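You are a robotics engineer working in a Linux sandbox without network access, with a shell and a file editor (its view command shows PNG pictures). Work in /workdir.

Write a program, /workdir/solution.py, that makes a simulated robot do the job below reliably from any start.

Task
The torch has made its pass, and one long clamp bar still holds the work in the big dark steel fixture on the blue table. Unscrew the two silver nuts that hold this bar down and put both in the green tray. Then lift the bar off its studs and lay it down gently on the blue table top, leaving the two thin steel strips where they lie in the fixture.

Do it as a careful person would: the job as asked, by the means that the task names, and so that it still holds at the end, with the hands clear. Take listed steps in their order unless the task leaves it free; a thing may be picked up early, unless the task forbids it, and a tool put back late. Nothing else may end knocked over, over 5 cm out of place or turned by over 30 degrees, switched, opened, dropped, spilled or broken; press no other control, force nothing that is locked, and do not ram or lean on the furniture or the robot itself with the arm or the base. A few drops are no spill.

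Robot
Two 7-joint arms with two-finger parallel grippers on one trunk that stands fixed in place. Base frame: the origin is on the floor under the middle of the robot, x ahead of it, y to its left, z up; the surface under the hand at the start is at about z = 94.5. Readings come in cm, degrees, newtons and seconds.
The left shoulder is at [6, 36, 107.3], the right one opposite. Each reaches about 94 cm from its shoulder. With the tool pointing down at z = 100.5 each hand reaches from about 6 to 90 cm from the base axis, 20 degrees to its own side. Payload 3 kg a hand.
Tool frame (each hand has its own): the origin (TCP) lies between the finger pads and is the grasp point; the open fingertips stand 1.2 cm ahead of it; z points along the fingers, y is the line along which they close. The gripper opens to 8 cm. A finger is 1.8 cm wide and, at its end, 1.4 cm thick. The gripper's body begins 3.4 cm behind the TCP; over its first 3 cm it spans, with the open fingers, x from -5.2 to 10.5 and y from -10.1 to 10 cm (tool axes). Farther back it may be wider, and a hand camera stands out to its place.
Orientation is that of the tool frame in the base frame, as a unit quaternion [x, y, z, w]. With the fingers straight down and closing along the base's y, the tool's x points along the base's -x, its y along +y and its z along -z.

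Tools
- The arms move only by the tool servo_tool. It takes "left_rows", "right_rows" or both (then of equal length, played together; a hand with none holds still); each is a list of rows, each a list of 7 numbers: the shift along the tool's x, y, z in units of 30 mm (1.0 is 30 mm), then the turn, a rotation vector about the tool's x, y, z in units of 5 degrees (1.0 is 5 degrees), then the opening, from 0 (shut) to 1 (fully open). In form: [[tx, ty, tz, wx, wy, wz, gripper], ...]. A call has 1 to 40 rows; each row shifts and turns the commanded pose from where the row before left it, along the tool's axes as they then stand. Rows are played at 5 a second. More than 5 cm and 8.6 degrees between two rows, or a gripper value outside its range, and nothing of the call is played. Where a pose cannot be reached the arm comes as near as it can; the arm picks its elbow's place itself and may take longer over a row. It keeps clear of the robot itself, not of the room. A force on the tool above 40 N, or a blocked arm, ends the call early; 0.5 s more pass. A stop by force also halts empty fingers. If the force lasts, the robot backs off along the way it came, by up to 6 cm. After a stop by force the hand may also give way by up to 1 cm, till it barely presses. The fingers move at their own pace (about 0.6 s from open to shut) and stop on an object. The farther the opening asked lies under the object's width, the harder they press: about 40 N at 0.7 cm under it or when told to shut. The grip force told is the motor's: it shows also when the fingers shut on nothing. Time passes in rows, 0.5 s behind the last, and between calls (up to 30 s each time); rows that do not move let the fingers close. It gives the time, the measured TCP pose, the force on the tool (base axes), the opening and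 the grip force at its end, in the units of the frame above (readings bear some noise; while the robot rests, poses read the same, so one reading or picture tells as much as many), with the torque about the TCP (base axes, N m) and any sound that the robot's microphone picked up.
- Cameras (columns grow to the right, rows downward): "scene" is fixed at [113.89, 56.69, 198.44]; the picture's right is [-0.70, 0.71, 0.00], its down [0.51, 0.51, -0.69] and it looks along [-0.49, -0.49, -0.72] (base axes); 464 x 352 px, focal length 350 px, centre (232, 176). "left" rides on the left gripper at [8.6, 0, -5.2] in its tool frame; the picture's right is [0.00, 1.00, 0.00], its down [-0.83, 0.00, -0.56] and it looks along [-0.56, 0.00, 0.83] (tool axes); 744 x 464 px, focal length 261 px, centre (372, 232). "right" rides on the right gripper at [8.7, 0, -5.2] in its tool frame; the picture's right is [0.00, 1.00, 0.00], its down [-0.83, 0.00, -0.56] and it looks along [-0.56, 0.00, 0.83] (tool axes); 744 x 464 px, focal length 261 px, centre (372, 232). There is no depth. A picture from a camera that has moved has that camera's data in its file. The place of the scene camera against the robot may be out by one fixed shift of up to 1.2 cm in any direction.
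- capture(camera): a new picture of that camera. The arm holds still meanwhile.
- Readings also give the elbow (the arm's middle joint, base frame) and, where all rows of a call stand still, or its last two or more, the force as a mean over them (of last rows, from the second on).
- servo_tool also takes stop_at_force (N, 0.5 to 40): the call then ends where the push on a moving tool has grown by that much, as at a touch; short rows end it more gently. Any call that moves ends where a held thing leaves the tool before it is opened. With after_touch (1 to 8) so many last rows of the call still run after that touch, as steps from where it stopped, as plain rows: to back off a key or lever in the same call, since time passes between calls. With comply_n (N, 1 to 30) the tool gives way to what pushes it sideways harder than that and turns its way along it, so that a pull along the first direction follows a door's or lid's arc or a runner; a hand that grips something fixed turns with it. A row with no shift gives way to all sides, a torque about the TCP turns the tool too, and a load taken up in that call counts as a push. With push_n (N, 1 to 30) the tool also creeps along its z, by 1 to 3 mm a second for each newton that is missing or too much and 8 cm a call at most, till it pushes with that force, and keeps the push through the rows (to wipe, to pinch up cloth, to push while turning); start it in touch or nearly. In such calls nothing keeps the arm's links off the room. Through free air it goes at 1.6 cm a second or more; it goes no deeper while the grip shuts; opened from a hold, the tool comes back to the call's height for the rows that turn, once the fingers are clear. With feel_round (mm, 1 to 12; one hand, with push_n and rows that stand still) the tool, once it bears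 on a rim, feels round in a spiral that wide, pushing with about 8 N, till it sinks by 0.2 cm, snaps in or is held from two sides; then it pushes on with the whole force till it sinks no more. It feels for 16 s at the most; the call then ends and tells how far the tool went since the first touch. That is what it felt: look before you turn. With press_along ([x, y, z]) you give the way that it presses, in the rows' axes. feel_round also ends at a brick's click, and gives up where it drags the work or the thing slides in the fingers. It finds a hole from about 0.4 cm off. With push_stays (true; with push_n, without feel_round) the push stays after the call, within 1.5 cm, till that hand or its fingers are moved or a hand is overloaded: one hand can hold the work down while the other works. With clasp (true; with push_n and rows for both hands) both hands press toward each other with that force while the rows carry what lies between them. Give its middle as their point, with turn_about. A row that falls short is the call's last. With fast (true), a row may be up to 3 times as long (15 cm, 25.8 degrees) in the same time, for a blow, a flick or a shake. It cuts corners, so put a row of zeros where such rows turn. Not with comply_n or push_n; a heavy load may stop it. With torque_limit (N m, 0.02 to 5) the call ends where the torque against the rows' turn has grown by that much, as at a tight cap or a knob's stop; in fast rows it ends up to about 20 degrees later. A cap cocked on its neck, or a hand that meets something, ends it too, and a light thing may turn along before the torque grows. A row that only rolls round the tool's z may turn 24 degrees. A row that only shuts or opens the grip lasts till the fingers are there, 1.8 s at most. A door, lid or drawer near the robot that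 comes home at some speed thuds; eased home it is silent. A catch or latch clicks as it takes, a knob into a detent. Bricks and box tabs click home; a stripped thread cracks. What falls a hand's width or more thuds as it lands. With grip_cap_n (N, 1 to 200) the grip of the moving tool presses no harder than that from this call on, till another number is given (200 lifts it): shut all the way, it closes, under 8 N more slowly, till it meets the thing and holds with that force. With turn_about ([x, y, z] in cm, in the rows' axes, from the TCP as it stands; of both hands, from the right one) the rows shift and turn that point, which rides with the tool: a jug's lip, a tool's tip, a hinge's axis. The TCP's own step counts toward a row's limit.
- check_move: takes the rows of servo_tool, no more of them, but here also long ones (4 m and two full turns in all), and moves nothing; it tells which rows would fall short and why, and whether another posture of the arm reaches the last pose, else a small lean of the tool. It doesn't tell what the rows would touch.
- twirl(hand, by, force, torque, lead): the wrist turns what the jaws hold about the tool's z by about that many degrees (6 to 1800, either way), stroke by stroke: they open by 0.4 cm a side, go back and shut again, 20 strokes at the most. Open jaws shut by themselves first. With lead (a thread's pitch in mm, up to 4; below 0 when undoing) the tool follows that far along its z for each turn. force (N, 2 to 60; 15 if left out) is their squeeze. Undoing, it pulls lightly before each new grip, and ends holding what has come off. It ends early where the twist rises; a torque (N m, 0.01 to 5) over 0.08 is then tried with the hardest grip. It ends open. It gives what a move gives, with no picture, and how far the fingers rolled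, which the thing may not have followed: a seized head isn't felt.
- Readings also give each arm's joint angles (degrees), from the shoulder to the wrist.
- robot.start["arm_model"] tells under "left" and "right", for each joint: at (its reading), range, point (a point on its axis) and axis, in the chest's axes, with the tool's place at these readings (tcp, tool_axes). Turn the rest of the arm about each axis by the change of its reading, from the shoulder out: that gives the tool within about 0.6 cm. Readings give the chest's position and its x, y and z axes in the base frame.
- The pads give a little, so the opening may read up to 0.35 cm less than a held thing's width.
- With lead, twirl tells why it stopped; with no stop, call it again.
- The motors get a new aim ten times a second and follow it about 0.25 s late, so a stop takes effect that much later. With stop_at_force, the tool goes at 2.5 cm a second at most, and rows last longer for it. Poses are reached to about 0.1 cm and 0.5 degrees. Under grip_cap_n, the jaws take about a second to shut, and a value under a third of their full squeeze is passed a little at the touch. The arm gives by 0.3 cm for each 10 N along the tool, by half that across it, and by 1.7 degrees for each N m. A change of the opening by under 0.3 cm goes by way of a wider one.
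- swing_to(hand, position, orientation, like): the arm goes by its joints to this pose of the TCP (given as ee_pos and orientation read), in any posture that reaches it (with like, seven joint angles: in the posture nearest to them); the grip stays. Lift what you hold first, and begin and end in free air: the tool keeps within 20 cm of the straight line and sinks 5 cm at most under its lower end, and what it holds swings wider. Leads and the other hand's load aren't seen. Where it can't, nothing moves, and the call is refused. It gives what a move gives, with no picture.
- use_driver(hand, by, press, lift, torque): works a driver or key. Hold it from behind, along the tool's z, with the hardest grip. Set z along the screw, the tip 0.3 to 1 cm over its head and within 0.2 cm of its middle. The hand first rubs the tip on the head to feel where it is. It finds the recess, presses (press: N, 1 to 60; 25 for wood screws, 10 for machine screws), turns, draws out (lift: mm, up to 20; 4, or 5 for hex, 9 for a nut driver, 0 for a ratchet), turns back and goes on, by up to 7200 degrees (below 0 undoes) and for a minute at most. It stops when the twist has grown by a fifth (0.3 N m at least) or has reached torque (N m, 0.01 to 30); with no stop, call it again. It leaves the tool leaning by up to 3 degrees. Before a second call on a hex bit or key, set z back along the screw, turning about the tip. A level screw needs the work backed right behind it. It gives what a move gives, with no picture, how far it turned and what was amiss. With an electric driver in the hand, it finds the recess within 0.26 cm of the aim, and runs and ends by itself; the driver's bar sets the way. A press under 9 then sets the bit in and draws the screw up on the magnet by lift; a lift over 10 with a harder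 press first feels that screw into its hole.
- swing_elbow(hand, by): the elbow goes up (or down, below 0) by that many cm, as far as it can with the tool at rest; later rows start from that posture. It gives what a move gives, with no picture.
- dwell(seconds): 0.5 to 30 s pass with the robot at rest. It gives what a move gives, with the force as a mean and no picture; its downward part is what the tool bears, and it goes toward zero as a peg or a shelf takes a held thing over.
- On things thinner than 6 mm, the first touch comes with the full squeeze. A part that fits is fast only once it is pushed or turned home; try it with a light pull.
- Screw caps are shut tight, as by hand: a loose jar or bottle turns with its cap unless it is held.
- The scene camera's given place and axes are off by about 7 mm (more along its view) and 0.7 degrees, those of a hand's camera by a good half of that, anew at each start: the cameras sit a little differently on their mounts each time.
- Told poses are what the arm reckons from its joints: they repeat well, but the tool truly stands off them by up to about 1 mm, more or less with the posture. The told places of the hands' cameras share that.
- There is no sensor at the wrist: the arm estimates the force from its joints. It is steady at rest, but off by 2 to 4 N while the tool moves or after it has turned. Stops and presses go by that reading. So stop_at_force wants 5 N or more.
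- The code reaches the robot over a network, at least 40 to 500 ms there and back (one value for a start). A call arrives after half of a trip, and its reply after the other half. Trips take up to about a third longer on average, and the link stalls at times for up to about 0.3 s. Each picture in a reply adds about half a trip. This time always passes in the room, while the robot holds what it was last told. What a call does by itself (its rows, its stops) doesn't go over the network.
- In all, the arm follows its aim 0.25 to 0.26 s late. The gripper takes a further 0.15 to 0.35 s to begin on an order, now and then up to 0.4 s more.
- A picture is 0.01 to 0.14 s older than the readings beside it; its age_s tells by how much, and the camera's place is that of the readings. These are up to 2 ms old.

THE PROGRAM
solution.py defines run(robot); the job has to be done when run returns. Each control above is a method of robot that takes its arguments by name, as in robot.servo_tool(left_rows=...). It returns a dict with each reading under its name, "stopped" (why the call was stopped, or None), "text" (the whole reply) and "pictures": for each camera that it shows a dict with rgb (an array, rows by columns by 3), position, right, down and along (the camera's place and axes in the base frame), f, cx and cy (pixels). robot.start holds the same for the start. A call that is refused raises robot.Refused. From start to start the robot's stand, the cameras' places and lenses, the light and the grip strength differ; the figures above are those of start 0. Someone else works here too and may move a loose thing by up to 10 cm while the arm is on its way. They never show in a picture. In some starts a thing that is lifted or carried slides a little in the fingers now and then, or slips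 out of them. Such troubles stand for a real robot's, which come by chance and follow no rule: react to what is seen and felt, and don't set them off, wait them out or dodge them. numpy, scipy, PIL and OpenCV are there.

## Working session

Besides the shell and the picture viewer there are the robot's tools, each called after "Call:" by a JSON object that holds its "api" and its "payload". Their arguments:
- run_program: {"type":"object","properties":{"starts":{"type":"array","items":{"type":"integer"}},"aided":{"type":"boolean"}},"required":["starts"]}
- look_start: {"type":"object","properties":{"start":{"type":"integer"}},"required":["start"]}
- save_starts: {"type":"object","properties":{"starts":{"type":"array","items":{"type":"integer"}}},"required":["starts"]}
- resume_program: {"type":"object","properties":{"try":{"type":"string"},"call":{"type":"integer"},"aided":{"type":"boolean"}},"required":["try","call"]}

Start 0 reads:
time_s: 0.0
left_ee_pos: [50.89, 24.73, 122.27]
left_orientation: [0.0, 1.0, 0.0, 0.0]
left_contact_force: [0.0, 0.0, 0.0]
left_torque: [0.0, 0.0, 0.0]
left_finger_gap: 7.99
left_grip_force: 0.1
left_joint angles: [6.6, -17.7, 6.3, 115.2, 1.9, 82.4, 12.4]
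left_elbow: [4.11, 35.3, 139.9]
right_ee_pos: [62.51, -23.95, 118.32]
right_orientation: [0.0, 1.0, 0.0, 0.001]
right_contact_force: [0.0, 0.0, 0.0]
right_torque: [0.0, 0.0, 0.0]
right_finger_gap: 7.99
right_grip_force: 0.1
right_joint angles: [6.9, 2.6, 5.3, 98.9, -0.2, 78.4, 12.2]
right_elbow: [15.48, -34.1, 138.49]
chest position: [0.02, 0.0, 107.29]
chest axes: [[1.0, 0.0, 0.0], [0.0, 1.0, 0.0], [0.0, 0.0, 1.0]]
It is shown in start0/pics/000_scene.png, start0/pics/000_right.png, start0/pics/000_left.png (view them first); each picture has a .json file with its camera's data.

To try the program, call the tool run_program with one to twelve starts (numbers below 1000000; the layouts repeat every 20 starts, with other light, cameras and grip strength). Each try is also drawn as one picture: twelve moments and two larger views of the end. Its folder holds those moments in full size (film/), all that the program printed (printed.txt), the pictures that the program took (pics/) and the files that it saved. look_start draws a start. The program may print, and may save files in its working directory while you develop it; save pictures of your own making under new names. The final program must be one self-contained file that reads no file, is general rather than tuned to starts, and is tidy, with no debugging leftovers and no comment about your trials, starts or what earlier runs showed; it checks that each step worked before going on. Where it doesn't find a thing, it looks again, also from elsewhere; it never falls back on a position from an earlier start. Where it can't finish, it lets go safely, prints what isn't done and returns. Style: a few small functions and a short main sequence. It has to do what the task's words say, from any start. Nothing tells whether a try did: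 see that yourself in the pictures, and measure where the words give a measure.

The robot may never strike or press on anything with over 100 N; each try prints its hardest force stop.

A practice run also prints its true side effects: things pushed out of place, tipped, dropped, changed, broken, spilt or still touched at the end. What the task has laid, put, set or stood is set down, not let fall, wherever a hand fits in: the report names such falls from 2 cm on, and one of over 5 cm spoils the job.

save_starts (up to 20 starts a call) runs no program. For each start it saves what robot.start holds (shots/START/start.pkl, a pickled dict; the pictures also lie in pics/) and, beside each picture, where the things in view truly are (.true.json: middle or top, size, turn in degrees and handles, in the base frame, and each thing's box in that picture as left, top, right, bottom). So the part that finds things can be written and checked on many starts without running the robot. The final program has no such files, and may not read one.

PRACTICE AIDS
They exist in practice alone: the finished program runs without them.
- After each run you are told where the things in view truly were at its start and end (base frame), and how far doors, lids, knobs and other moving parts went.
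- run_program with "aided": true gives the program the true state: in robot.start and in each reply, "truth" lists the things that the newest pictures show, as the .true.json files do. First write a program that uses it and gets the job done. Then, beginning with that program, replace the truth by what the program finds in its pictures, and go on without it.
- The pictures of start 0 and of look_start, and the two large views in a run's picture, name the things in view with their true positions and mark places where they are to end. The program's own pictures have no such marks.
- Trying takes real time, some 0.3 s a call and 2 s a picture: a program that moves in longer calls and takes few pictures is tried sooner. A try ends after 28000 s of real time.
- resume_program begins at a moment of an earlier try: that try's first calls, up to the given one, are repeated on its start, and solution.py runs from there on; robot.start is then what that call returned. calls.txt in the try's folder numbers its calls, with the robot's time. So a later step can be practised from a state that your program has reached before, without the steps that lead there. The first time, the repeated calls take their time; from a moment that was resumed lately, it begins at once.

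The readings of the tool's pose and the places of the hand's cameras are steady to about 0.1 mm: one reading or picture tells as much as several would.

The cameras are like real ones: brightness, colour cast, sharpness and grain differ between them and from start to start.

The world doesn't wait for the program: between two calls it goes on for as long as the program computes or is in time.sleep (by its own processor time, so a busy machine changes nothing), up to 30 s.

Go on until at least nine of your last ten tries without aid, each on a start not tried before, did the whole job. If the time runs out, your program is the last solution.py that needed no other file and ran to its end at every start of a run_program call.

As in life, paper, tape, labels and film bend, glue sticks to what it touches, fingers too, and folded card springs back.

```bash
cd /workdir; ls -laR . | head -50; cat start0/pics/*.json; nproc; free -g; python3 -c "import numpy, scipy, cv2, PIL; print(numpy.__version__, scipy.__version__, cv2.__version__, PIL.__version__)"
```

```text
.:
total 16
drwxr-xr-x  4 agent agent 4096 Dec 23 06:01 .
drwxr-xr-x 22 root  root  4096 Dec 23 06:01 ..
drwxr-xr-x  2 agent agent 4096 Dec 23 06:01 pics
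drwxr-xr-x  3 agent agent 4096 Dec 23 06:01 start0

./pics:
total 8
drwxr-xr-x 2 agent agent 4096 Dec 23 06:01 .
drwxr-xr-x 4 agent agent 4096 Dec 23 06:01 ..

./start0:
total 12
drwxr-xr-x 3 agent agent 4096 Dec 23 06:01 .
drwxr-xr-x 4 agent agent 4096 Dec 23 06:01 ..
drwxr-xr-x 2 agent agent 4096 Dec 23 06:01 pics

./start0/pics:
total 1224
drwxr-xr-x 2 agent agent   4096 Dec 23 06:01 .
drwxr-xr-x 3 agent agent   4096 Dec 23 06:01 ..
-rw-r--r-- 1 agent agent    193 Jan  1  1970 000_left.json
-rw-r--r-- 1 agent agent 478179 Jan  1  1970 000_left.png
-rw-r--r-- 1 agent agent    191 Jan  1  1970 000_right.json
-rw-r--r-- 1 agent agent 449169 Jan  1  1970 000_right.png
-rw-r--r-- 1 agent agent    196 Jan  1  1970 000_scene.json
-rw-r--r-- 1 agent agent 300878 Jan  1  1970 000_scene.png
{"position": [42.33, 24.8, 127.46], "right": [0.0018, 1.0, 0.0007], "down": [0.8274, -0.0018, 0.5616], "along": [0.5616, -0.0005, -0.8274], "f": 261.0, "cx": 372.0, "cy": 232.0, "age_s": 0.048}{"position": [53.91, -23.95, 123.45], "right": [0.0014, 1.0, 0.0017], "down": [0.826, -0.0022, 0.5637], "along": [0.5637, 0.0006, -0.826], "f": 261.0, "cx": 372.0, "cy": 232.0, "age_s": 0.04}{"position": [113.89, 56.69, 198.44], "right": [-0.7048, 0.7094, 0.0], "down": [0.511, 0.5077, -0.6936], "along": [-0.4921, -0.4889, -0.7203], "f": 350.5, "cx": 232.0, "cy": 176.0, "age_s": 0.051}2
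               total        used        free      shared  buff/cache   available
Mem:               3           0           3           0           0           3
Swap:              0           0           0
2.3.5 1.16.1 4.12.0 12.3.0
```

View /workdir/start0/pics/000_scene.png

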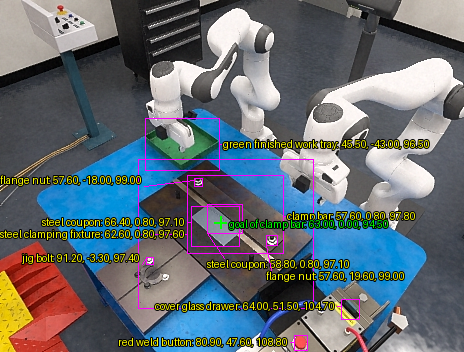

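View /workdir/start0/pics/000_right.png

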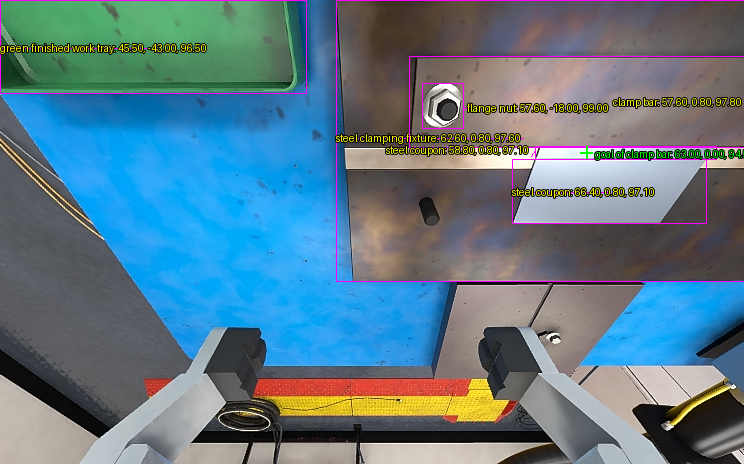

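View /workdir/start0/pics/000_left.png

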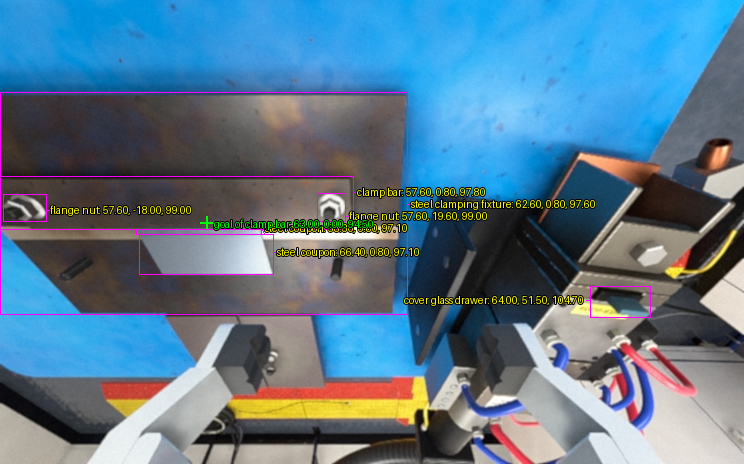

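Call:
{"api": "save_starts", "payload": {"starts": [0,1,2,3,4,5,6,7,8,9,10,11,12,13,14,15,16,17,18,19]}}

```text
shots/0: start.pkl, pics/000_scene.true.json, pics/000_right.true.json, pics/000_left.true.json
shots/1: start.pkl, pics/000_scene.true.json, pics/000_right.true.json, pics/000_left.true.json
shots/2: start.pkl, pics/000_scene.true.json, pics/000_right.true.json, pics/000_left.true.json
shots/3: start.pkl, pics/000_scene.true.json, pics/000_right.true.json, pics/000_left.true.json
shots/4: start.pkl, pics/000_scene.true.json, pics/000_right.true.json, pics/000_left.true.json
shots/5: start.pkl, pics/000_scene.true.json, pics/000_right.true.json, pics/000_left.true.json
shots/6: start.pkl, pics/000_scene.true.json, pics/000_right.true.json, pics/000_left.true.json
shots/7: start.pkl, pics/000_scene.true.json, pics/000_right.true.json, pics/000_left.true.json
shots/8: start.pkl, pics/000_scene.true.json, pics/000_right.true.json, pics/000_left.true.json
shots/9: start.pkl, pics/000_scene.true.json, pics/000_right.true.json, pics/000_left.true.json
shots/10: start.pkl, pics/000_scene.true.json, pics/000_right.true.json, pics/000_left.true.json
shots/11: start.pkl, pics/000_scene.true.json, pics/000_right.true.json, pics/000_left.true.json
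shots/12: start.pkl, pics/000_scene.true.json, pics/000_right.true.json, pics/000_left.true.json
shots/13: start.pkl, pics/000_scene.true.json, pics/000_right.true.json, pics/000_left.true.json
shots/14: start.pkl, pics/000_scene.true.json, pics/000_right.true.json, pics/000_left.true.json
shots/15: start.pkl, pics/000_scene.true.json, pics/000_right.true.json, pics/000_left.true.json
shots/16: start.pkl, pics/000_scene.true.json, pics/000_right.true.json, pics/000_left.true.json
shots/17: start.pkl, pics/000_scene.true.json, pics/000_right.true.json, pics/000_left.true.json
shots/18: start.pkl, pics/000_scene.true.json, pics/000_right.true.json, pics/000_left.true.json
shots/19: start.pkl, pics/000_scene.true.json, pics/000_right.true.json, pics/000_left.true.json
```

```bash
cd /workdir; ls -la shots/0 shots/0/pics; cat shots/0/pics/000_scene.true.json; echo; python3 -c "
import pickle
s=pickle.load(open('shots/0/start.pkl','rb'))
for k,v in s.items():
    if k=='pictures':
        for c,p in v.items(): print(c,{a:(b if a!='rgb' else b.shape) for a,b in p.items()})
    else: print(k,repr(v))
"
```

```text
shots/0:
total 2520
drwxr-xr-x  3 agent agent    4096 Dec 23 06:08 .
drwxr-xr-x 22 agent agent    4096 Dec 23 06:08 ..
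drwxr-xr-x  2 agent agent    4096 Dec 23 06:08 pics
-rw-r--r--  1 agent agent 2565926 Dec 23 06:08 start.pkl

shots/0/pics:
total 1264
drwxr-xr-x 2 agent agent   4096 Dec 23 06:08 .
drwxr-xr-x 3 agent agent   4096 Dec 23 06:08 ..
-rw-r--r-- 1 agent agent    193 Jan  1  1970 000_left.json
-rw-r--r-- 1 agent agent 498152 Jan  1  1970 000_left.png
-rw-r--r-- 1 agent agent   1754 Jan  1  1970 000_left.true.json
-rw-r--r-- 1 agent agent    191 Jan  1  1970 000_right.json
-rw-r--r-- 1 agent agent 460760 Jan  1  1970 000_right.png
-rw-r--r-- 1 agent agent   1724 Jan  1  1970 000_right.true.json
-rw-r--r-- 1 agent agent    196 Jan  1  1970 000_scene.json
-rw-r--r-- 1 agent agent 297714 Jan  1  1970 000_scene.png
-rw-r--r-- 1 agent agent   1849 Jan  1  1970 000_scene.true.json
{"time_s": 0.0, "things": [{"name": "steel clamping fixture", "centre": [62.6, 0.8, 97.6], "size": [55.0, 34.4, 6.2], "yaw": -90.0, "tilt": 0, "foot_top_z": [94.5, 100.7], "box": [138, 159, 313, 308]}, {"name": "clamp bar", "centre": [57.6, 0.8, 97.8], "size": [42.5, 7.0, 1.0], "yaw": -90.0, "tilt": 0, "foot_top_z": [97.3, 98.3], "box": [187, 175, 283, 253]}, {"name": "blue table", "top": [63.0, 0.0, 94.5], "size": [114.0, 80.0], "yaw": -90.0}, {"name": "steel coupon", "centre": [58.8, 0.8, 97.1], "size": [17.0, 7.5, 0.3], "yaw": -90.0, "tilt": 0, "foot_top_z": [97.0, 97.3], "box": [207, 204, 242, 233]}, {"name": "steel coupon", "centre": [66.4, 0.8, 97.1], "size": [17.0, 7.5, 0.3], "yaw": -90.0, "tilt": 0, "foot_top_z": [97.0, 97.3], "box": [191, 206, 239, 246]}, {"name": "flange nut", "centre": [57.6, -18.0, 99.0], "size": [2.9, 3.4, 1.5], "yaw": -90.0, "tilt": 0, "foot_top_z": [98.3, 99.8], "box": [194, 178, 202, 186]}, {"name": "flange nut", "centre": [57.6, 19.6, 99.0], "size": [2.9, 3.4, 1.5], "yaw":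 -90.0, "tilt": 0, "foot_top_z": [98.3, 99.8], "box": [266, 235, 277, 245]}, {"name": "green finished work tray", "centre": [45.5, -43.0, 96.5], "size": [26.0, 22.0, 4.0], "yaw": -90.0, "tilt": 0, "foot_top_z": [94.5, 98.5], "box": [145, 118, 219, 170]}, {"name": "cover glass drawer", "centre": [64.0, 51.5, 104.7], "handles": [[64.0, 51.5, 108.9]], "moves": "slides", "axis": [0.0, 0.0, 1.0], "now": -0.0, "shut_open": [0.0, 8.2], "box": [341, 299, 359, 319]}, {"name": "red weld button", "centre": [80.9, 47.6, 108.8], "handles": [[80.9, 47.6, 109.4]], "moves": "slides", "axis": [0.0, 0.0, -1.0], "now": -0.0, "shut_open": [0.0, 0.5], "box": [294, 335, 307, 350]}, {"name": "jig bolt", "centre": [91.2, -3.3, 97.4], "size": [2.2, 2.2, 2.6], "yaw": -90.0, "tilt": 0, "foot_top_z": [96.1, 98.6], "box": [146, 257, 153, 264]}]}
stopped None
text 'time_s: 0.0\nleft_ee_pos: [50.89, 24.73, 122.27]\nleft_orientation: [0.0, 1.0, 0.0, 0.0]\nleft_contact_force: [0.0, 0.0, 0.0]\nleft_torque: [0.0, 0.0, 0.0]\nleft_finger_gap: 7.99\nleft_grip_force: 0.1\nleft_joint angles: [6.6, -17.7, 6.3, 115.2, 1.9, 82.4, 12.4]\nleft_elbow: [4.11, 35.3, 139.9]\nright_ee_pos: [62.51, -23.95, 118.32]\nright_orientation: [0.0, 1.0, 0.0, 0.001]\nright_contact_force: [0.0, 0.0, 0.0]\nright_torque: [0.0, 0.0, 0.0]\nright_finger_gap: 7.99\nright_grip_force: 0.1\nright_joint angles: [6.9, 2.6, 5.3, 98.9, -0.2, 78.4, 12.2]\nright_elbow: [15.48, -34.1, 138.49]\nchest position: [0.02, 0.0, 107.29]\nchest axes: [[1.0, 0.0, 0.0], [0.0, 1.0, 0.0], [0.0, 0.0, 1.0]]'
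time_s 0.0
left_ee_pos [50.89, 24.73, 122.27]
left_orientation [0.0, 1.0, 0.0, 0.0]
left_contact_force [0.0, 0.0, 0.0]
left_torque [0.0, 0.0, 0.0]
left_finger_gap 7.99
left_grip_force 0.1
left_joint angles [6.6, -17.7, 6.3, 115.2, 1.9, 82.4, 12.4]
left_elbow [4.11, 35.3, 139.9]
right_ee_pos [62.51, -23.95, 118.32]
right_orientation [0.0, 1.0, 0.0, 0.001]
right_contact_force [0.0, 0.0, 0.0]
right_torque [0.0, 0.0, 0.0]
right_finger_gap 7.99
right_grip_force 0.1
right_joint angles [6.9, 2.6, 5.3, 98.9, -0.2, 78.4, 12.2]
right_elbow [15.48, -34.1, 138.49]
chest position [0.02, 0.0, 107.29]
chest axes [[1.0, 0.0, 0.0], [0.0, 1.0, 0.0], [0.0, 0.0, 1.0]]
scene {'position': array([113.89,  56.69, 198.44]), 'right': array([-0.7048,  0.7094,  0.    ]), 'down': array([ 0.511 ,  0.5077, -0.6936]), 'along': array([-0.4921, -0.4889, -0.7203]), 'f': 350.5, 'cx': 232.0, 'cy': 176.0, 'age_s': 0.051, 'rgb': (352, 464, 3)}
right {'position': array([ 53.91, -23.95, 123.45]), 'right': array([0.0014, 1.    , 0.0017]), 'down': array([ 0.826 , -0.0022,  0.5637]), 'along': array([ 5.637e-01,  6.000e-04, -8.260e-01]), 'f': 261.0, 'cx': 372.0, 'cy': 232.0, 'age_s': 0.04, 'rgb': (464, 744, 3)}
left {'position': array([ 42.33,  24.8 , 127.46]), 'right': array([1.8e-03, 1.0e+00, 7.0e-04]), 'down': array([ 0.8274, -0.0018,  0.5616]), 'along': array([ 5.616e-01, -5.000e-04, -8.274e-01]), 'f': 261.0, 'cx': 372.0, 'cy': 232.0, 'age_s': 0.048, 'rgb': (464, 744, 3)}
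arm_model {'left': {'at': [6.65, -17.69, 6.32, 115.21, 1.94, 82.38, 12.4], 'range': [[-164.0, 164.0], [-99.0, 99.0], [-164.0, 164.0], [6.0, 174.0], [-164.0, 164.0], [-33.0, 179.0], [-209.0, 119.0]], 'point': [[6.0, 36.0, 0.0], [6.0, 36.0, 0.0], [-3.54, 37.11, 30.11], [4.12, 35.3, 32.6], [42.3, 26.62, 35.68], [42.3, 26.62, 35.68], [50.89, 24.72, 24.98]], 'axis': [[0.0, 0.0, -1.0], [0.1158, 0.9933, 0.0], [0.3018, -0.0352, -0.9527], [0.2192, 0.9751, 0.0335], [-0.968, 0.2131, 0.1325], [0.215, 0.9766, 0.0], [-0.0001, 0.0, 1.0]], 'slides': [False, False, False, False, False, False, False], 'tcp': [50.89, 24.72, 14.98], 'tool_axes': [[-1.0, 0.0003, -0.0001], [0.0003, 1.0, 0.0], [0.0001, 0.0, -1.0]]}, 'right': {'at': [6.87, 2.56, 5.29, 98.87, -0.23, 78.44, 12.19], 'range': [[-164.0, 164.0], [-99.0, 99.0], [-164.0, 164.0], [6.0, 174.0], [-164.0, 164.0], [-33.0, 179.0], [-209.0, 119.0]], 'point': [[6.0, -36.0, 0.0], [6.0, -36.0, 0.0], [7.4, -35.83, 31.57], [15.46, -34.09, 31.2], [53.85, -25.83, 31.68], [53.85, -25.83, 31.68], [62.48, -23.96, 21.01]], 'axis': [[0.0, 0.0, 1.0], [-0.1196, 0.9928, 0.0], [0.0444, 0.0054, 0.999], [-0.2105, 0.9776, 0.0041], [0.9581, 0.2071, -0.198], [-0.2112, 0.9774, 0.0003], [0.0024, 0.0008, -1.0]], 'slides': [False, False, False, False, False, False, False], 'tcp': [62.51, -23.96, 11.01], 'tool_axes': [[-1.0, 0.0, -0.0024], [0.0, 1.0, 0.0008], [0.0024, 0.0008, -1.0]]}}
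```

```bash
cd /workdir; cat > show.py <<'E'
import pickle,json,numpy as np,cv2
for i in range(20):
    s=pickle.load(open(f'shots/{i}/start.pkl','rb'))
    th={}
    for c in ['scene','left','right']:
        for t in json.load(open(f'shots/{i}/pics/000_{c}.true.json'))['things']:
            th[(t['name'],str(t.get('centre',t.get('top'))))]=t
    print('---',i,s['left_ee_pos'],s['right_ee_pos'],s['left_orientation'],s['right_orientation'],s['scene']['position'],s['scene']['f'],s['left']['f'],s['right']['f'])
    for k,t in sorted(th.items()):
        print('   ',t['name'],t.get('centre',t.get('top')),t.get('size'),t.get('yaw'))
ims=[pickle.load(open(f'shots/{i}/start.pkl','rb'))['scene']['rgb'] for i in range(20)]
for k in range(2):
  m=np.vstack([np.hstack(ims[k*10+r*4:k*10+r*4+4][:4]) if r<2 else np.hstack(ims[k*10+8:k*10+10]+[ims[0]*0]*2) for r in range(3)])
  cv2.imwrite(f'm{k}.png',m[:,:,::-1])
E
python3 show.py
```

```text
Traceback (most recent call last):
  File "/workdir/show.py", line 8, in <module>
    print('---',i,s['left_ee_pos'],s['right_ee_pos'],s['left_orientation'],s['right_orientation'],s['scene']['position'],s['scene']['f'],s['left']['f'],s['right']['f'])
                                                                                                  ~^^^^^^^^^
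KeyError: 'scene'
```

View /workdir/m0.png

```text
The path /workdir/m0.png does not exist. Please provide a valid path.
```

View /workdir/m1.png

```text
The path /workdir/m1.png does not exist. Please provide a valid path.
```

```bash
cd /workdir; sed -i "s/s\['scene'\]/s['pictures']['scene']/g; s/s\['left'\]/s['pictures']['left']/g; s/s\['right'\]/s['pictures']['right']/g; s/'rb'))\['scene'\]/'rb'))['pictures']['scene']/" show.py; python3 show.py
```

```text
--- 0 [50.89, 24.73, 122.27] [62.51, -23.95, 118.32] [0.0, 1.0, 0.0, 0.0] [0.0, 1.0, 0.0, 0.001] [113.89  56.69 198.44] 350.5 261.0 261.0
    blue table [63.0, 0.0, 94.5] [114.0, 80.0] -90.0
    clamp bar [57.6, 0.8, 97.8] [42.5, 7.0, 1.0] -90.0
    cover glass drawer [64.0, 51.5, 104.7] None None
    flange nut [57.6, -18.0, 99.0] [2.9, 3.4, 1.5] -90.0
    flange nut [57.6, 19.6, 99.0] [2.9, 3.4, 1.5] -90.0
    green finished work tray [45.5, -43.0, 96.5] [26.0, 22.0, 4.0] -90.0
    jig bolt [91.2, -3.3, 97.4] [2.2, 2.2, 2.6] -90.0
    red weld button [80.9, 47.6, 108.8] None None
    steel clamping fixture [62.6, 0.8, 97.6] [55.0, 34.4, 6.2] -90.0
    steel coupon [58.8, 0.8, 97.1] [17.0, 7.5, 0.3] -90.0
    steel coupon [66.4, 0.8, 97.1] [17.0, 7.5, 0.3] -90.0
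--- 1 [59.97, 21.29, 123.83] [62.21, -24.76, 124.13] [0.0, 1.0, 0.0, 0.0] [0.001, 1.0, 0.0, 0.0] [147.29   1.49 184.45] 380.5 261.0 261.0
    blue table [58.0, 0.0, 94.5] [114.0, 80.0] -90.0
    clamp bar [52.6, 0.8, 97.8] [42.5, 7.0, 1.0] -90.0
    cover glass drawer [59.0, 51.4, 104.7] None None
    curved steel piece [88.8, 0.8, 97.4] [8.0, 6.6, 0.6] -90.0
    flange nut [52.6, -18.0, 99.0] [2.9, 3.4, 1.5] -90.0
    flange nut [52.6, 19.6, 99.0] [2.9, 3.4, 1.5] -90.0
    green finished work tray [40.5, -43.0, 96.5] [26.0, 22.0, 4.0] -90.0
    jig bolt [86.2, -3.3, 97.4] [2.2, 2.2, 2.6] -90.0
    jig bolt [86.2, 4.9, 97.4] [2.2, 2.2, 2.6] -90.0
    jig bolt [91.8, 3.4, 97.4] [2.2, 2.2, 2.6] -90.0
    laser welding torch [82.9, 53.3, 105.8] [48.1, 79.0, 22.6] -99.0
    red weld button [75.9, 47.6, 108.8] None None
    square steel workpiece [88.1, 0.8, 95.8] [26.0, 25.5, 2.6] -90.0
    steel clamping fixture [57.6, 0.8, 97.6] [55.0, 34.4, 6.2] -90.0
    steel coupon [53.8, 0.8, 97.1] [17.0, 7.5, 0.3] -90.0
    steel coupon [61.4, 0.8, 97.1] [17.0, 7.5, 0.3] -90.0
--- 2 [56.51, 23.67, 119.04] [47.36, -10.32, 125.07] [0.0, 1.0, 0.0, 0.0] [0.0, 1.0, 0.0, 0.0] [136.59 -22.8  195.84] 363.9 261.0 261.0
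    blue table [63.0, 5.0, 94.5] [114.0, 80.0] -90.0
    clamp bar [57.6, 5.8, 97.8] [42.5, 7.0, 1.0] -90.0
    cover glass drawer [64.0, 56.5, 104.7] None None
    flange nut [57.6, -13.0, 99.0] [2.9, 3.4, 1.5] -90.0
    flange nut [57.6, 24.6, 99.0] [2.9, 3.4, 1.5] -90.0
    green finished work tray [45.5, -38.0, 96.5] [26.0, 22.0, 4.0] -90.0
    jig bolt [91.2, 9.9, 97.4] [2.2, 2.2, 2.6] -90.0
    red weld button [80.9, 52.6, 108.8] None None
    steel clamping fixture [62.6, 5.8, 97.6] [55.0, 34.4, 6.2] -90.0
    steel coupon [58.8, 5.8, 97.1] [17.0, 7.5, 0.3] -90.0
    steel coupon [66.4, 5.8, 97.1] [17.0, 7.5, 0.3] -90.0
--- 3 [49.2, 22.06, 123.11] [62.04, -25.83, 127.82] [0.0, 1.0, 0.0, 0.0] [0.0, 1.0, 0.0, 0.0] [135.03  33.4  195.34] 346.7 261.0 261.0
    blue table [63.0, 0.0, 94.5] [114.0, 80.0] -90.0
    clamp bar [57.6, 0.8, 97.8] [42.5, 7.0, 1.0] -90.0
    cover glass drawer [64.0, 51.4, 104.7] None None
    flange nut [57.6, -18.0, 99.0] [2.9, 3.4, 1.5] -90.0
    flange nut [57.6, 19.6, 99.0] [2.9, 3.4, 1.5] -90.0
    green finished work tray [45.5, -43.0, 96.5] [26.0, 22.0, 4.0] -90.0
    red weld button [80.9, 47.5, 108.8] None None
    steel clamping fixture [62.6, 0.8, 97.6] [55.0, 34.4, 6.2] -90.0
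    steel coupon [58.8, 0.8, 97.1] [17.0, 7.5, 0.3] -90.0
    steel coupon [66.4, 0.8, 97.1] [17.0, 7.5, 0.3] -90.0
--- 4 [58.82, 19.81, 122.52] [57.06, -24.95, 125.03] [0.0, 1.0, 0.0, 0.0] [0.0, 1.0, 0.0, 0.0] [140.83  -8.67 191.38] 408.6 261.0 261.0
    blue table [58.0, 0.0, 94.5] [114.0, 80.0] -90.0
    clamp bar [52.6, 0.8, 97.8] [42.5, 7.0, 1.0] -90.0
    cover glass drawer [59.0, 51.5, 104.7] None None
    curved steel piece [88.8, 0.8, 97.4] [8.0, 6.6, 0.6] -90.0
    flange nut [52.6, -18.0, 99.0] [2.9, 3.4, 1.5] -90.0
    flange nut [52.6, 19.6, 99.0] [2.9, 3.4, 1.5] -90.0
    green finished work tray [40.5, -43.0, 96.5] [26.0, 22.0, 4.0] -90.0
    jig bolt [86.2, -3.3, 97.4] [2.2, 2.2, 2.6] -90.0
    jig bolt [86.2, 4.9, 97.4] [2.2, 2.2, 2.6] -90.0
    jig bolt [91.8, 3.4, 97.4] [2.2, 2.2, 2.6] -90.0
    laser welding torch [82.9, 53.3, 105.8] [48.1, 79.0, 22.6] -99.0
    red weld button [75.9, 47.6, 108.8] None None
    square steel workpiece [88.1, 0.8, 95.8] [26.0, 25.5, 2.6] -90.0
    steel clamping fixture [57.6, 0.8, 97.6] [55.0, 34.4, 6.2] -90.0
    steel coupon [53.8, 0.8, 97.1] [17.0, 7.5, 0.3] -90.0
    steel coupon [61.4, 0.8, 97.1] [17.0, 7.5, 0.3] -90.0
--- 5 [47.68, 20.74, 121.42] [52.18, -13.6, 119.42] [0.0, 1.0, 0.0, 0.0] [0.0, 1.0, 0.0, 0.0] [168.78  72.14 193.91] 428.5 261.0 261.0
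    blue table [63.0, 5.0, 94.5] [114.0, 80.0] -90.0
    clamp bar [57.6, 5.8, 97.8] [42.5, 7.0, 1.0] -90.0
    cover glass drawer [64.0, 56.4, 104.7] None None
    flange nut [57.6, -13.0, 99.0] [2.9, 3.4, 1.5] -90.0
    flange nut [57.6, 24.6, 99.0] [2.9, 3.4, 1.5] -90.0
    green finished work tray [45.5, -38.0, 96.5] [26.0, 22.0, 4.0] -90.0
    steel clamping fixture [62.6, 5.8, 97.6] [55.0, 34.4, 6.2] -90.0
    steel coupon [58.8, 5.8, 97.1] [17.0, 7.5, 0.3] -90.0
    steel coupon [66.4, 5.8, 97.1] [17.0, 7.5, 0.3] -90.0
--- 6 [50.13, 20.13, 123.34] [55.93, -28.71, 123.97] [0.0, 1.0, 0.001, 0.0] [0.0, 1.0, 0.0, 0.0] [129.83  46.98 193.13] 342.0 261.0 261.0
    blue table [63.0, 0.0, 94.5] [114.0, 80.0] -90.0
    clamp bar [57.6, 0.8, 97.8] [42.5, 7.0, 1.0] -90.0
    cover glass drawer [64.0, 51.4, 104.7] None None
    flange nut [57.6, -18.0, 99.0] [2.9, 3.4, 1.5] -90.0
    flange nut [57.6, 19.6, 99.0] [2.9, 3.4, 1.5] -90.0
    green finished work tray [45.5, -43.0, 96.5] [26.0, 22.0, 4.0] -90.0
    red weld button [80.9, 47.5, 108.8] None None
    steel clamping fixture [62.6, 0.8, 97.6] [55.0, 34.4, 6.2] -90.0
    steel coupon [58.8, 0.8, 97.1] [17.0, 7.5, 0.3] -90.0
    steel coupon [66.4, 0.8, 97.1] [17.0, 7.5, 0.3] -90.0
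--- 7 [45.87, 23.74, 122.05] [55.28, -24.61, 119.36] [-0.001, 1.0, 0.0, 0.0] [0.001, 1.0, 0.0, 0.0] [136.13 -33.17 189.72] 359.2 261.0 261.0
    blue table [58.0, 0.0, 94.5] [114.0, 80.0] -90.0
    clamp bar [52.6, 0.8, 97.8] [42.5, 7.0, 1.0] -90.0
    cover glass drawer [59.0, 51.4, 104.7] None None
    flange nut [52.6, -18.0, 99.0] [2.9, 3.4, 1.5] -90.0
    flange nut [52.6, 19.6, 99.0] [2.9, 3.4, 1.5] -90.0
    green finished work tray [40.5, -43.0, 96.5] [26.0, 22.0, 4.0] -90.0
    jig bolt [86.2, -3.3, 97.4] [2.2, 2.2, 2.6] -90.0
    red weld button [75.9, 47.6, 108.8] None None
    steel clamping fixture [57.6, 0.8, 97.6] [55.0, 34.4, 6.2] -90.0
    steel coupon [53.8, 0.8, 97.1] [17.0, 7.5, 0.3] -90.0
    steel coupon [61.4, 0.8, 97.1] [17.0, 7.5, 0.3] -90.0
--- 8 [53.4, 28.46, 119.64] [62.4, -19.78, 124.88] [0.0, 1.0, 0.0, 0.0] [-0.002, 1.0, 0.0, -0.001] [170.38  10.91 216.18] 483.6 261.0 261.0
    blue table [63.0, 5.0, 94.5] [114.0, 80.0] -90.0
    clamp bar [57.6, 5.8, 97.8] [42.5, 7.0, 1.0] -90.0
    cover glass drawer [64.0, 56.4, 104.7] None None
    flange nut [57.6, -13.0, 99.0] [2.9, 3.4, 1.5] -90.0
    flange nut [57.6, 24.6, 99.0] [2.9, 3.4, 1.5] -90.0
    green finished work tray [45.5, -38.0, 96.5] [26.0, 22.0, 4.0] -90.0
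    red weld button [80.9, 52.5, 108.8] None None
    steel clamping fixture [62.6, 5.8, 97.6] [55.0, 34.4, 6.2] -90.0
    steel coupon [58.8, 5.8, 97.1] [17.0, 7.5, 0.3] -90.0
    steel coupon [66.4, 5.8, 97.1] [17.0, 7.5, 0.3] -90.0
--- 9 [61.47, 24.45, 120.78] [48.08, -22.0, 119.2] [0.001, 1.0, 0.001, 0.0] [0.0, 1.0, 0.0, 0.0] [ 89.38 -63.01 205.02] 292.5 261.0 261.0
    blue table [63.0, 0.0, 94.5] [114.0, 80.0] -90.0
    clamp bar [57.6, 0.8, 97.8] [42.5, 7.0, 1.0] -90.0
    cover glass drawer [64.0, 51.4, 104.7] None None
    flange nut [57.6, -18.0, 99.0] [2.9, 3.4, 1.5] -90.0
    flange nut [57.6, 19.6, 99.0] [2.9, 3.4, 1.5] -90.0
    green finished work tray [45.5, -43.0, 96.5] [26.0, 22.0, 4.0] -90.0
    laser welding torch [87.9, 53.3, 105.8] [48.1, 79.0, 22.6] -99.0
    red weld button [80.9, 47.5, 108.8] None None
    steel clamping fixture [62.6, 0.8, 97.6] [55.0, 34.4, 6.2] -90.0
    steel coupon [58.8, 0.8, 97.1] [17.0, 7.5, 0.3] -90.0
    steel coupon [66.4, 0.8, 97.1] [17.0, 7.5, 0.3] -90.0
--- 10 [46.6, 22.13, 122.55] [54.74, -25.66, 128.7] [0.0, 1.0, 0.0, 0.0] [-0.001, 1.0, -0.001, 0.0] [142.4  -18.57 187.94] 419.4 261.0 261.0
    blue table [58.0, 0.0, 94.5] [114.0, 80.0] -90.0
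    clamp bar [52.6, 0.8, 97.8] [42.5, 7.0, 1.0] -90.0
    cover glass drawer [59.0, 51.4, 104.7] None None
    flange nut [52.6, -18.0, 99.0] [2.9, 3.4, 1.5] -90.0
    flange nut [52.6, 19.6, 99.0] [2.9, 3.4, 1.5] -90.0
    green finished work tray [40.5, -43.0, 96.5] [26.0, 22.0, 4.0] -90.0
    steel clamping fixture [57.6, 0.8, 97.6] [55.0, 34.4, 6.2] -90.0
    steel coupon [53.8, 0.8, 97.1] [17.0, 7.5, 0.3] -90.0
    steel coupon [61.4, 0.8, 97.1] [17.0, 7.5, 0.3] -90.0
--- 11 [60.98, 30.99, 122.97] [64.04, -19.27, 119.18] [0.0, 1.0, 0.001, 0.0] [0.001, 1.0, 0.0, 0.0] [159.38  32.46 223.53] 456.6 261.0 261.0
    blue table [63.0, 5.0, 94.5] [114.0, 80.0] -90.0
    clamp bar [57.6, 5.8, 97.8] [42.5, 7.0, 1.0] -90.0
    cover glass drawer [64.0, 56.4, 104.7] None None
    curved steel piece [93.8, 5.8, 97.4] [8.0, 6.6, 0.6] -90.0
    flange nut [57.6, -13.0, 99.0] [2.9, 3.4, 1.5] -90.0
    flange nut [57.6, 24.6, 99.0] [2.9, 3.4, 1.5] -90.0
    green finished work tray [45.5, -38.0, 96.5] [26.0, 22.0, 4.0] -90.0
    jig bolt [91.2, 1.7, 97.4] [2.2, 2.2, 2.6] -90.0
    jig bolt [91.2, 9.9, 97.4] [2.2, 2.2, 2.6] -90.0
    laser welding torch [87.9, 58.3, 105.8] [48.1, 79.0, 22.6] -99.0
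    red weld button [80.9, 52.5, 108.8] None None
    square steel workpiece [93.1, 5.8, 95.8] [26.0, 25.5, 2.6] -90.0
    steel clamping fixture [62.6, 5.8, 97.6] [55.0, 34.4, 6.2] -90.0
    steel coupon [58.8, 5.8, 97.1] [17.0, 7.5, 0.3] -90.0
    steel coupon [66.4, 5.8, 97.1] [17.0, 7.5, 0.3] -90.0
--- 12 [62.63, 22.76, 124.89] [53.45, -27.49, 119.92] [-0.001, 1.0, 0.0, 0.0] [0.0, 1.0, 0.0, 0.0] [125.38  56.96 190.24] 343.2 261.0 261.0
    blue table [63.0, 0.0, 94.5] [114.0, 80.0] -90.0
    clamp bar [57.6, 0.8, 97.8] [42.5, 7.0, 1.0] -90.0
    cover glass drawer [64.0, 51.5, 104.7] None None
    flange nut [57.6, -18.0, 99.0] [2.9, 3.4, 1.5] -90.0
    flange nut [57.6, 19.6, 99.0] [2.9, 3.4, 1.5] -90.0
    green finished work tray [45.5, -43.0, 96.5] [26.0, 22.0, 4.0] -90.0
    jig bolt [91.2, 4.9, 97.4] [2.2, 2.2, 2.6] -90.0
    laser welding torch [87.9, 53.3, 105.8] [48.1, 79.0, 22.6] -99.0
    red weld button [80.9, 47.6, 108.8] None None
    steel clamping fixture [62.6, 0.8, 97.6] [55.0, 34.4, 6.2] -90.0
    steel coupon [58.8, 0.8, 97.1] [17.0, 7.5, 0.3] -90.0
    steel coupon [66.4, 0.8, 97.1] [17.0, 7.5, 0.3] -90.0
--- 13 [52.42, 27.76, 126.07] [64.31, -20.17, 123.12] [0.0, 1.0, 0.0, 0.0] [0.0, 1.0, 0.0, 0.0] [127.38 -32.31 198.05] 345.4 261.0 261.0
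    blue table [58.0, 0.0, 94.5] [114.0, 80.0] -90.0
    clamp bar [52.6, 0.8, 97.8] [42.5, 7.0, 1.0] -90.0
    cover glass drawer [59.0, 51.4, 104.7] None None
    curved steel piece [88.8, 0.8, 97.4] [8.0, 6.6, 0.6] -90.0
    flange nut [52.6, -18.0, 99.0] [2.9, 3.4, 1.5] -90.0
    flange nut [52.6, 19.6, 99.0] [2.9, 3.4, 1.5] -90.0
    green finished work tray [40.5, -43.0, 96.5] [26.0, 22.0, 4.0] -90.0
    jig bolt [86.2, -3.3, 97.4] [2.2, 2.2, 2.6] -90.0
    jig bolt [86.2, 4.9, 97.4] [2.2, 2.2, 2.6] -90.0
    jig bolt [91.8, -1.8, 97.4] [2.2, 2.2, 2.6] -90.0
    laser welding torch [82.9, 53.3, 105.8] [48.1, 79.0, 22.6] -99.0
    red weld button [75.9, 47.6, 108.8] None None
    square steel workpiece [88.1, 0.8, 95.8] [26.0, 25.5, 2.6] -90.0
    steel clamping fixture [57.6, 0.8, 97.6] [55.0, 34.4, 6.2] -90.0
    steel coupon [53.8, 0.8, 97.1] [17.0, 7.5, 0.3] -90.0
    steel coupon [61.4, 0.8, 97.1] [17.0, 7.5, 0.3] -90.0
--- 14 [57.57, 29.3, 127.46] [46.88, -12.38, 129.0] [-0.001, 1.0, 0.0, 0.0] [0.0, 1.0, 0.0, 0.0] [134.4  -22.78 197.8 ] 359.7 261.0 261.0
    blue table [63.0, 5.0, 94.5] [114.0, 80.0] -90.0
    clamp bar [57.6, 5.8, 97.8] [42.5, 7.0, 1.0] -90.0
    cover glass drawer [64.0, 56.5, 104.7] None None
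    flange nut [57.6, -13.0, 99.0] [2.9, 3.4, 1.5] -90.0
    flange nut [57.6, 24.6, 99.0] [2.9, 3.4, 1.5] -90.0
    green finished work tray [45.5, -38.0, 96.5] [26.0, 22.0, 4.0] -90.0
    red weld button [80.9, 52.6, 108.8] None None
    steel clamping fixture [62.6, 5.8, 97.6] [55.0, 34.4, 6.2] -90.0
    steel coupon [58.8, 5.8, 97.1] [17.0, 7.5, 0.3] -90.0
    steel coupon [66.4, 5.8, 97.1] [17.0, 7.5, 0.3] -90.0
--- 15 [60.99, 28.47, 124.67] [57.93, -25.91, 124.1] [0.0, 1.0, 0.0, 0.0] [0.0, 1.0, 0.0, 0.0] [144.31  47.54 171.21] 335.4 261.0 261.0
    blue table [58.0, 0.0, 94.5] [114.0, 80.0] -90.0
    clamp bar [52.6, 0.8, 97.8] [42.5, 7.0, 1.0] -90.0
    cover glass drawer [59.0, 51.5, 104.7] None None
    flange nut [52.6, -18.0, 99.0] [2.9, 3.4, 1.5] -90.0
    flange nut [52.6, 19.6, 99.0] [2.9, 3.4, 1.5] -90.0
    green finished work tray [40.5, -43.0, 96.5] [26.0, 22.0, 4.0] -90.0
    jig bolt [86.2, -3.3, 97.4] [2.2, 2.2, 2.6] -90.0
    jig bolt [86.2, 4.9, 97.4] [2.2, 2.2, 2.6] -90.0
    laser welding torch [82.9, 53.3, 105.8] [48.1, 79.0, 22.6] -99.0
    red weld button [75.9, 47.6, 108.8] None None
    steel clamping fixture [57.6, 0.8, 97.6] [55.0, 34.4, 6.2] -90.0
    steel coupon [53.8, 0.8, 97.1] [17.0, 7.5, 0.3] -90.0
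    steel coupon [61.4, 0.8, 97.1] [17.0, 7.5, 0.3] -90.0
--- 16 [49.32, 25.29, 119.75] [63.89, -19.06, 121.19] [0.0, 1.0, 0.0, 0.0] [0.0, 1.0, 0.0, 0.0] [123.61  46.36 200.88] 344.9 261.0 261.0
    blue table [63.0, 5.0, 94.5] [114.0, 80.0] -90.0
    clamp bar [57.6, 5.8, 97.8] [42.5, 7.0, 1.0] -90.0
    cover glass drawer [64.0, 56.4, 104.7] None None
    flange nut [57.6, -13.0, 99.0] [2.9, 3.4, 1.5] -90.0
    flange nut [57.6, 24.6, 99.0] [2.9, 3.4, 1.5] -90.0
    green finished work tray [45.5, -38.0, 96.5] [26.0, 22.0, 4.0] -90.0
    jig bolt [91.2, 1.7, 97.4] [2.2, 2.2, 2.6] -90.0
    red weld button [80.9, 52.5, 108.8] None None
    steel clamping fixture [62.6, 5.8, 97.6] [55.0, 34.4, 6.2] -90.0
    steel coupon [58.8, 5.8, 97.1] [17.0, 7.5, 0.3] -90.0
    steel coupon [66.4, 5.8, 97.1] [17.0, 7.5, 0.3] -90.0
--- 17 [57.42, 24.06, 121.48] [49.31, -16.09, 119.45] [0.001, 1.0, 0.0, -0.001] [0.0, 1.0, 0.0, 0.0] [143.03   3.4  189.4 ] 379.9 261.0 261.0
    blue table [58.0, 0.0, 94.5] [114.0, 80.0] -90.0
    clamp bar [52.6, 0.8, 97.8] [42.5, 7.0, 1.0] -90.0
    cover glass drawer [59.0, 51.4, 104.7] None None
    flange nut [52.6, -18.0, 99.0] [2.9, 3.4, 1.5] -90.0
    flange nut [52.6, 19.6, 99.0] [2.9, 3.4, 1.5] -90.0
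    green finished work tray [40.5, -43.0, 96.5] [26.0, 22.0, 4.0] -90.0
    jig bolt [86.2, -3.3, 97.4] [2.2, 2.2, 2.6] -90.0
    jig bolt [86.2, 4.9, 97.4] [2.2, 2.2, 2.6] -90.0
    laser welding torch [82.9, 53.3, 105.8] [48.1, 79.0, 22.6] -99.0
    red weld button [75.9, 47.6, 108.8] None None
    steel clamping fixture [57.6, 0.8, 97.6] [55.0, 34.4, 6.2] -90.0
    steel coupon [53.8, 0.8, 97.1] [17.0, 7.5, 0.3] -90.0
    steel coupon [61.4, 0.8, 97.1] [17.0, 7.5, 0.3] -90.0
--- 18 [51.13, 21.42, 123.13] [57.48, -16.99, 118.89] [0.0, 1.0, 0.0, 0.0] [0.0, 1.0, 0.0, 0.0] [108.44  63.01 201.08] 356.4 261.0 261.0
    blue table [63.0, 5.0, 94.5] [114.0, 80.0] -90.0
    clamp bar [57.6, 5.8, 97.8] [42.5, 7.0, 1.0] -90.0
    cover glass drawer [64.0, 56.4, 104.7] None None
    flange nut [57.6, -13.0, 99.0] [2.9, 3.4, 1.5] -90.0
    flange nut [57.6, 24.6, 99.0] [2.9, 3.4, 1.5] -90.0
    green finished work tray [45.5, -38.0, 96.5] [26.0, 22.0, 4.0] -90.0
    jig bolt [91.2, 1.7, 97.4] [2.2, 2.2, 2.6] -90.0
    steel clamping fixture [62.6, 5.8, 97.6] [55.0, 34.4, 6.2] -90.0
    steel coupon [58.8, 5.8, 97.1] [17.0, 7.5, 0.3] -90.0
    steel coupon [66.4, 5.8, 97.1] [17.0, 7.5, 0.3] -90.0
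--- 19 [52.59, 25.37, 128.36] [54.8, -17.57, 127.87] [0.0, 1.0, 0.0, 0.0] [0.0, 1.0, -0.001, 0.0] [124.55  33.32 205.23] 350.5 261.0 261.0
    blue table [63.0, 5.0, 94.5] [114.0, 80.0] -90.0
    clamp bar [57.6, 5.8, 97.8] [42.5, 7.0, 1.0] -90.0
    cover glass drawer [64.0, 56.4, 104.7] None None
    flange nut [57.6, -13.0, 99.0] [2.9, 3.4, 1.5] -90.0
    flange nut [57.6, 24.6, 99.0] [2.9, 3.4, 1.5] -90.0
    green finished work tray [45.5, -38.0, 96.5] [26.0, 22.0, 4.0] -90.0
    red weld button [80.9, 52.5, 108.8] None None
    steel clamping fixture [62.6, 5.8, 97.6] [55.0, 34.4, 6.2] -90.0
    steel coupon [58.8, 5.8, 97.1] [17.0, 7.5, 0.3] -90.0
    steel coupon [66.4, 5.8, 97.1] [17.0, 7.5, 0.3] -90.0
```

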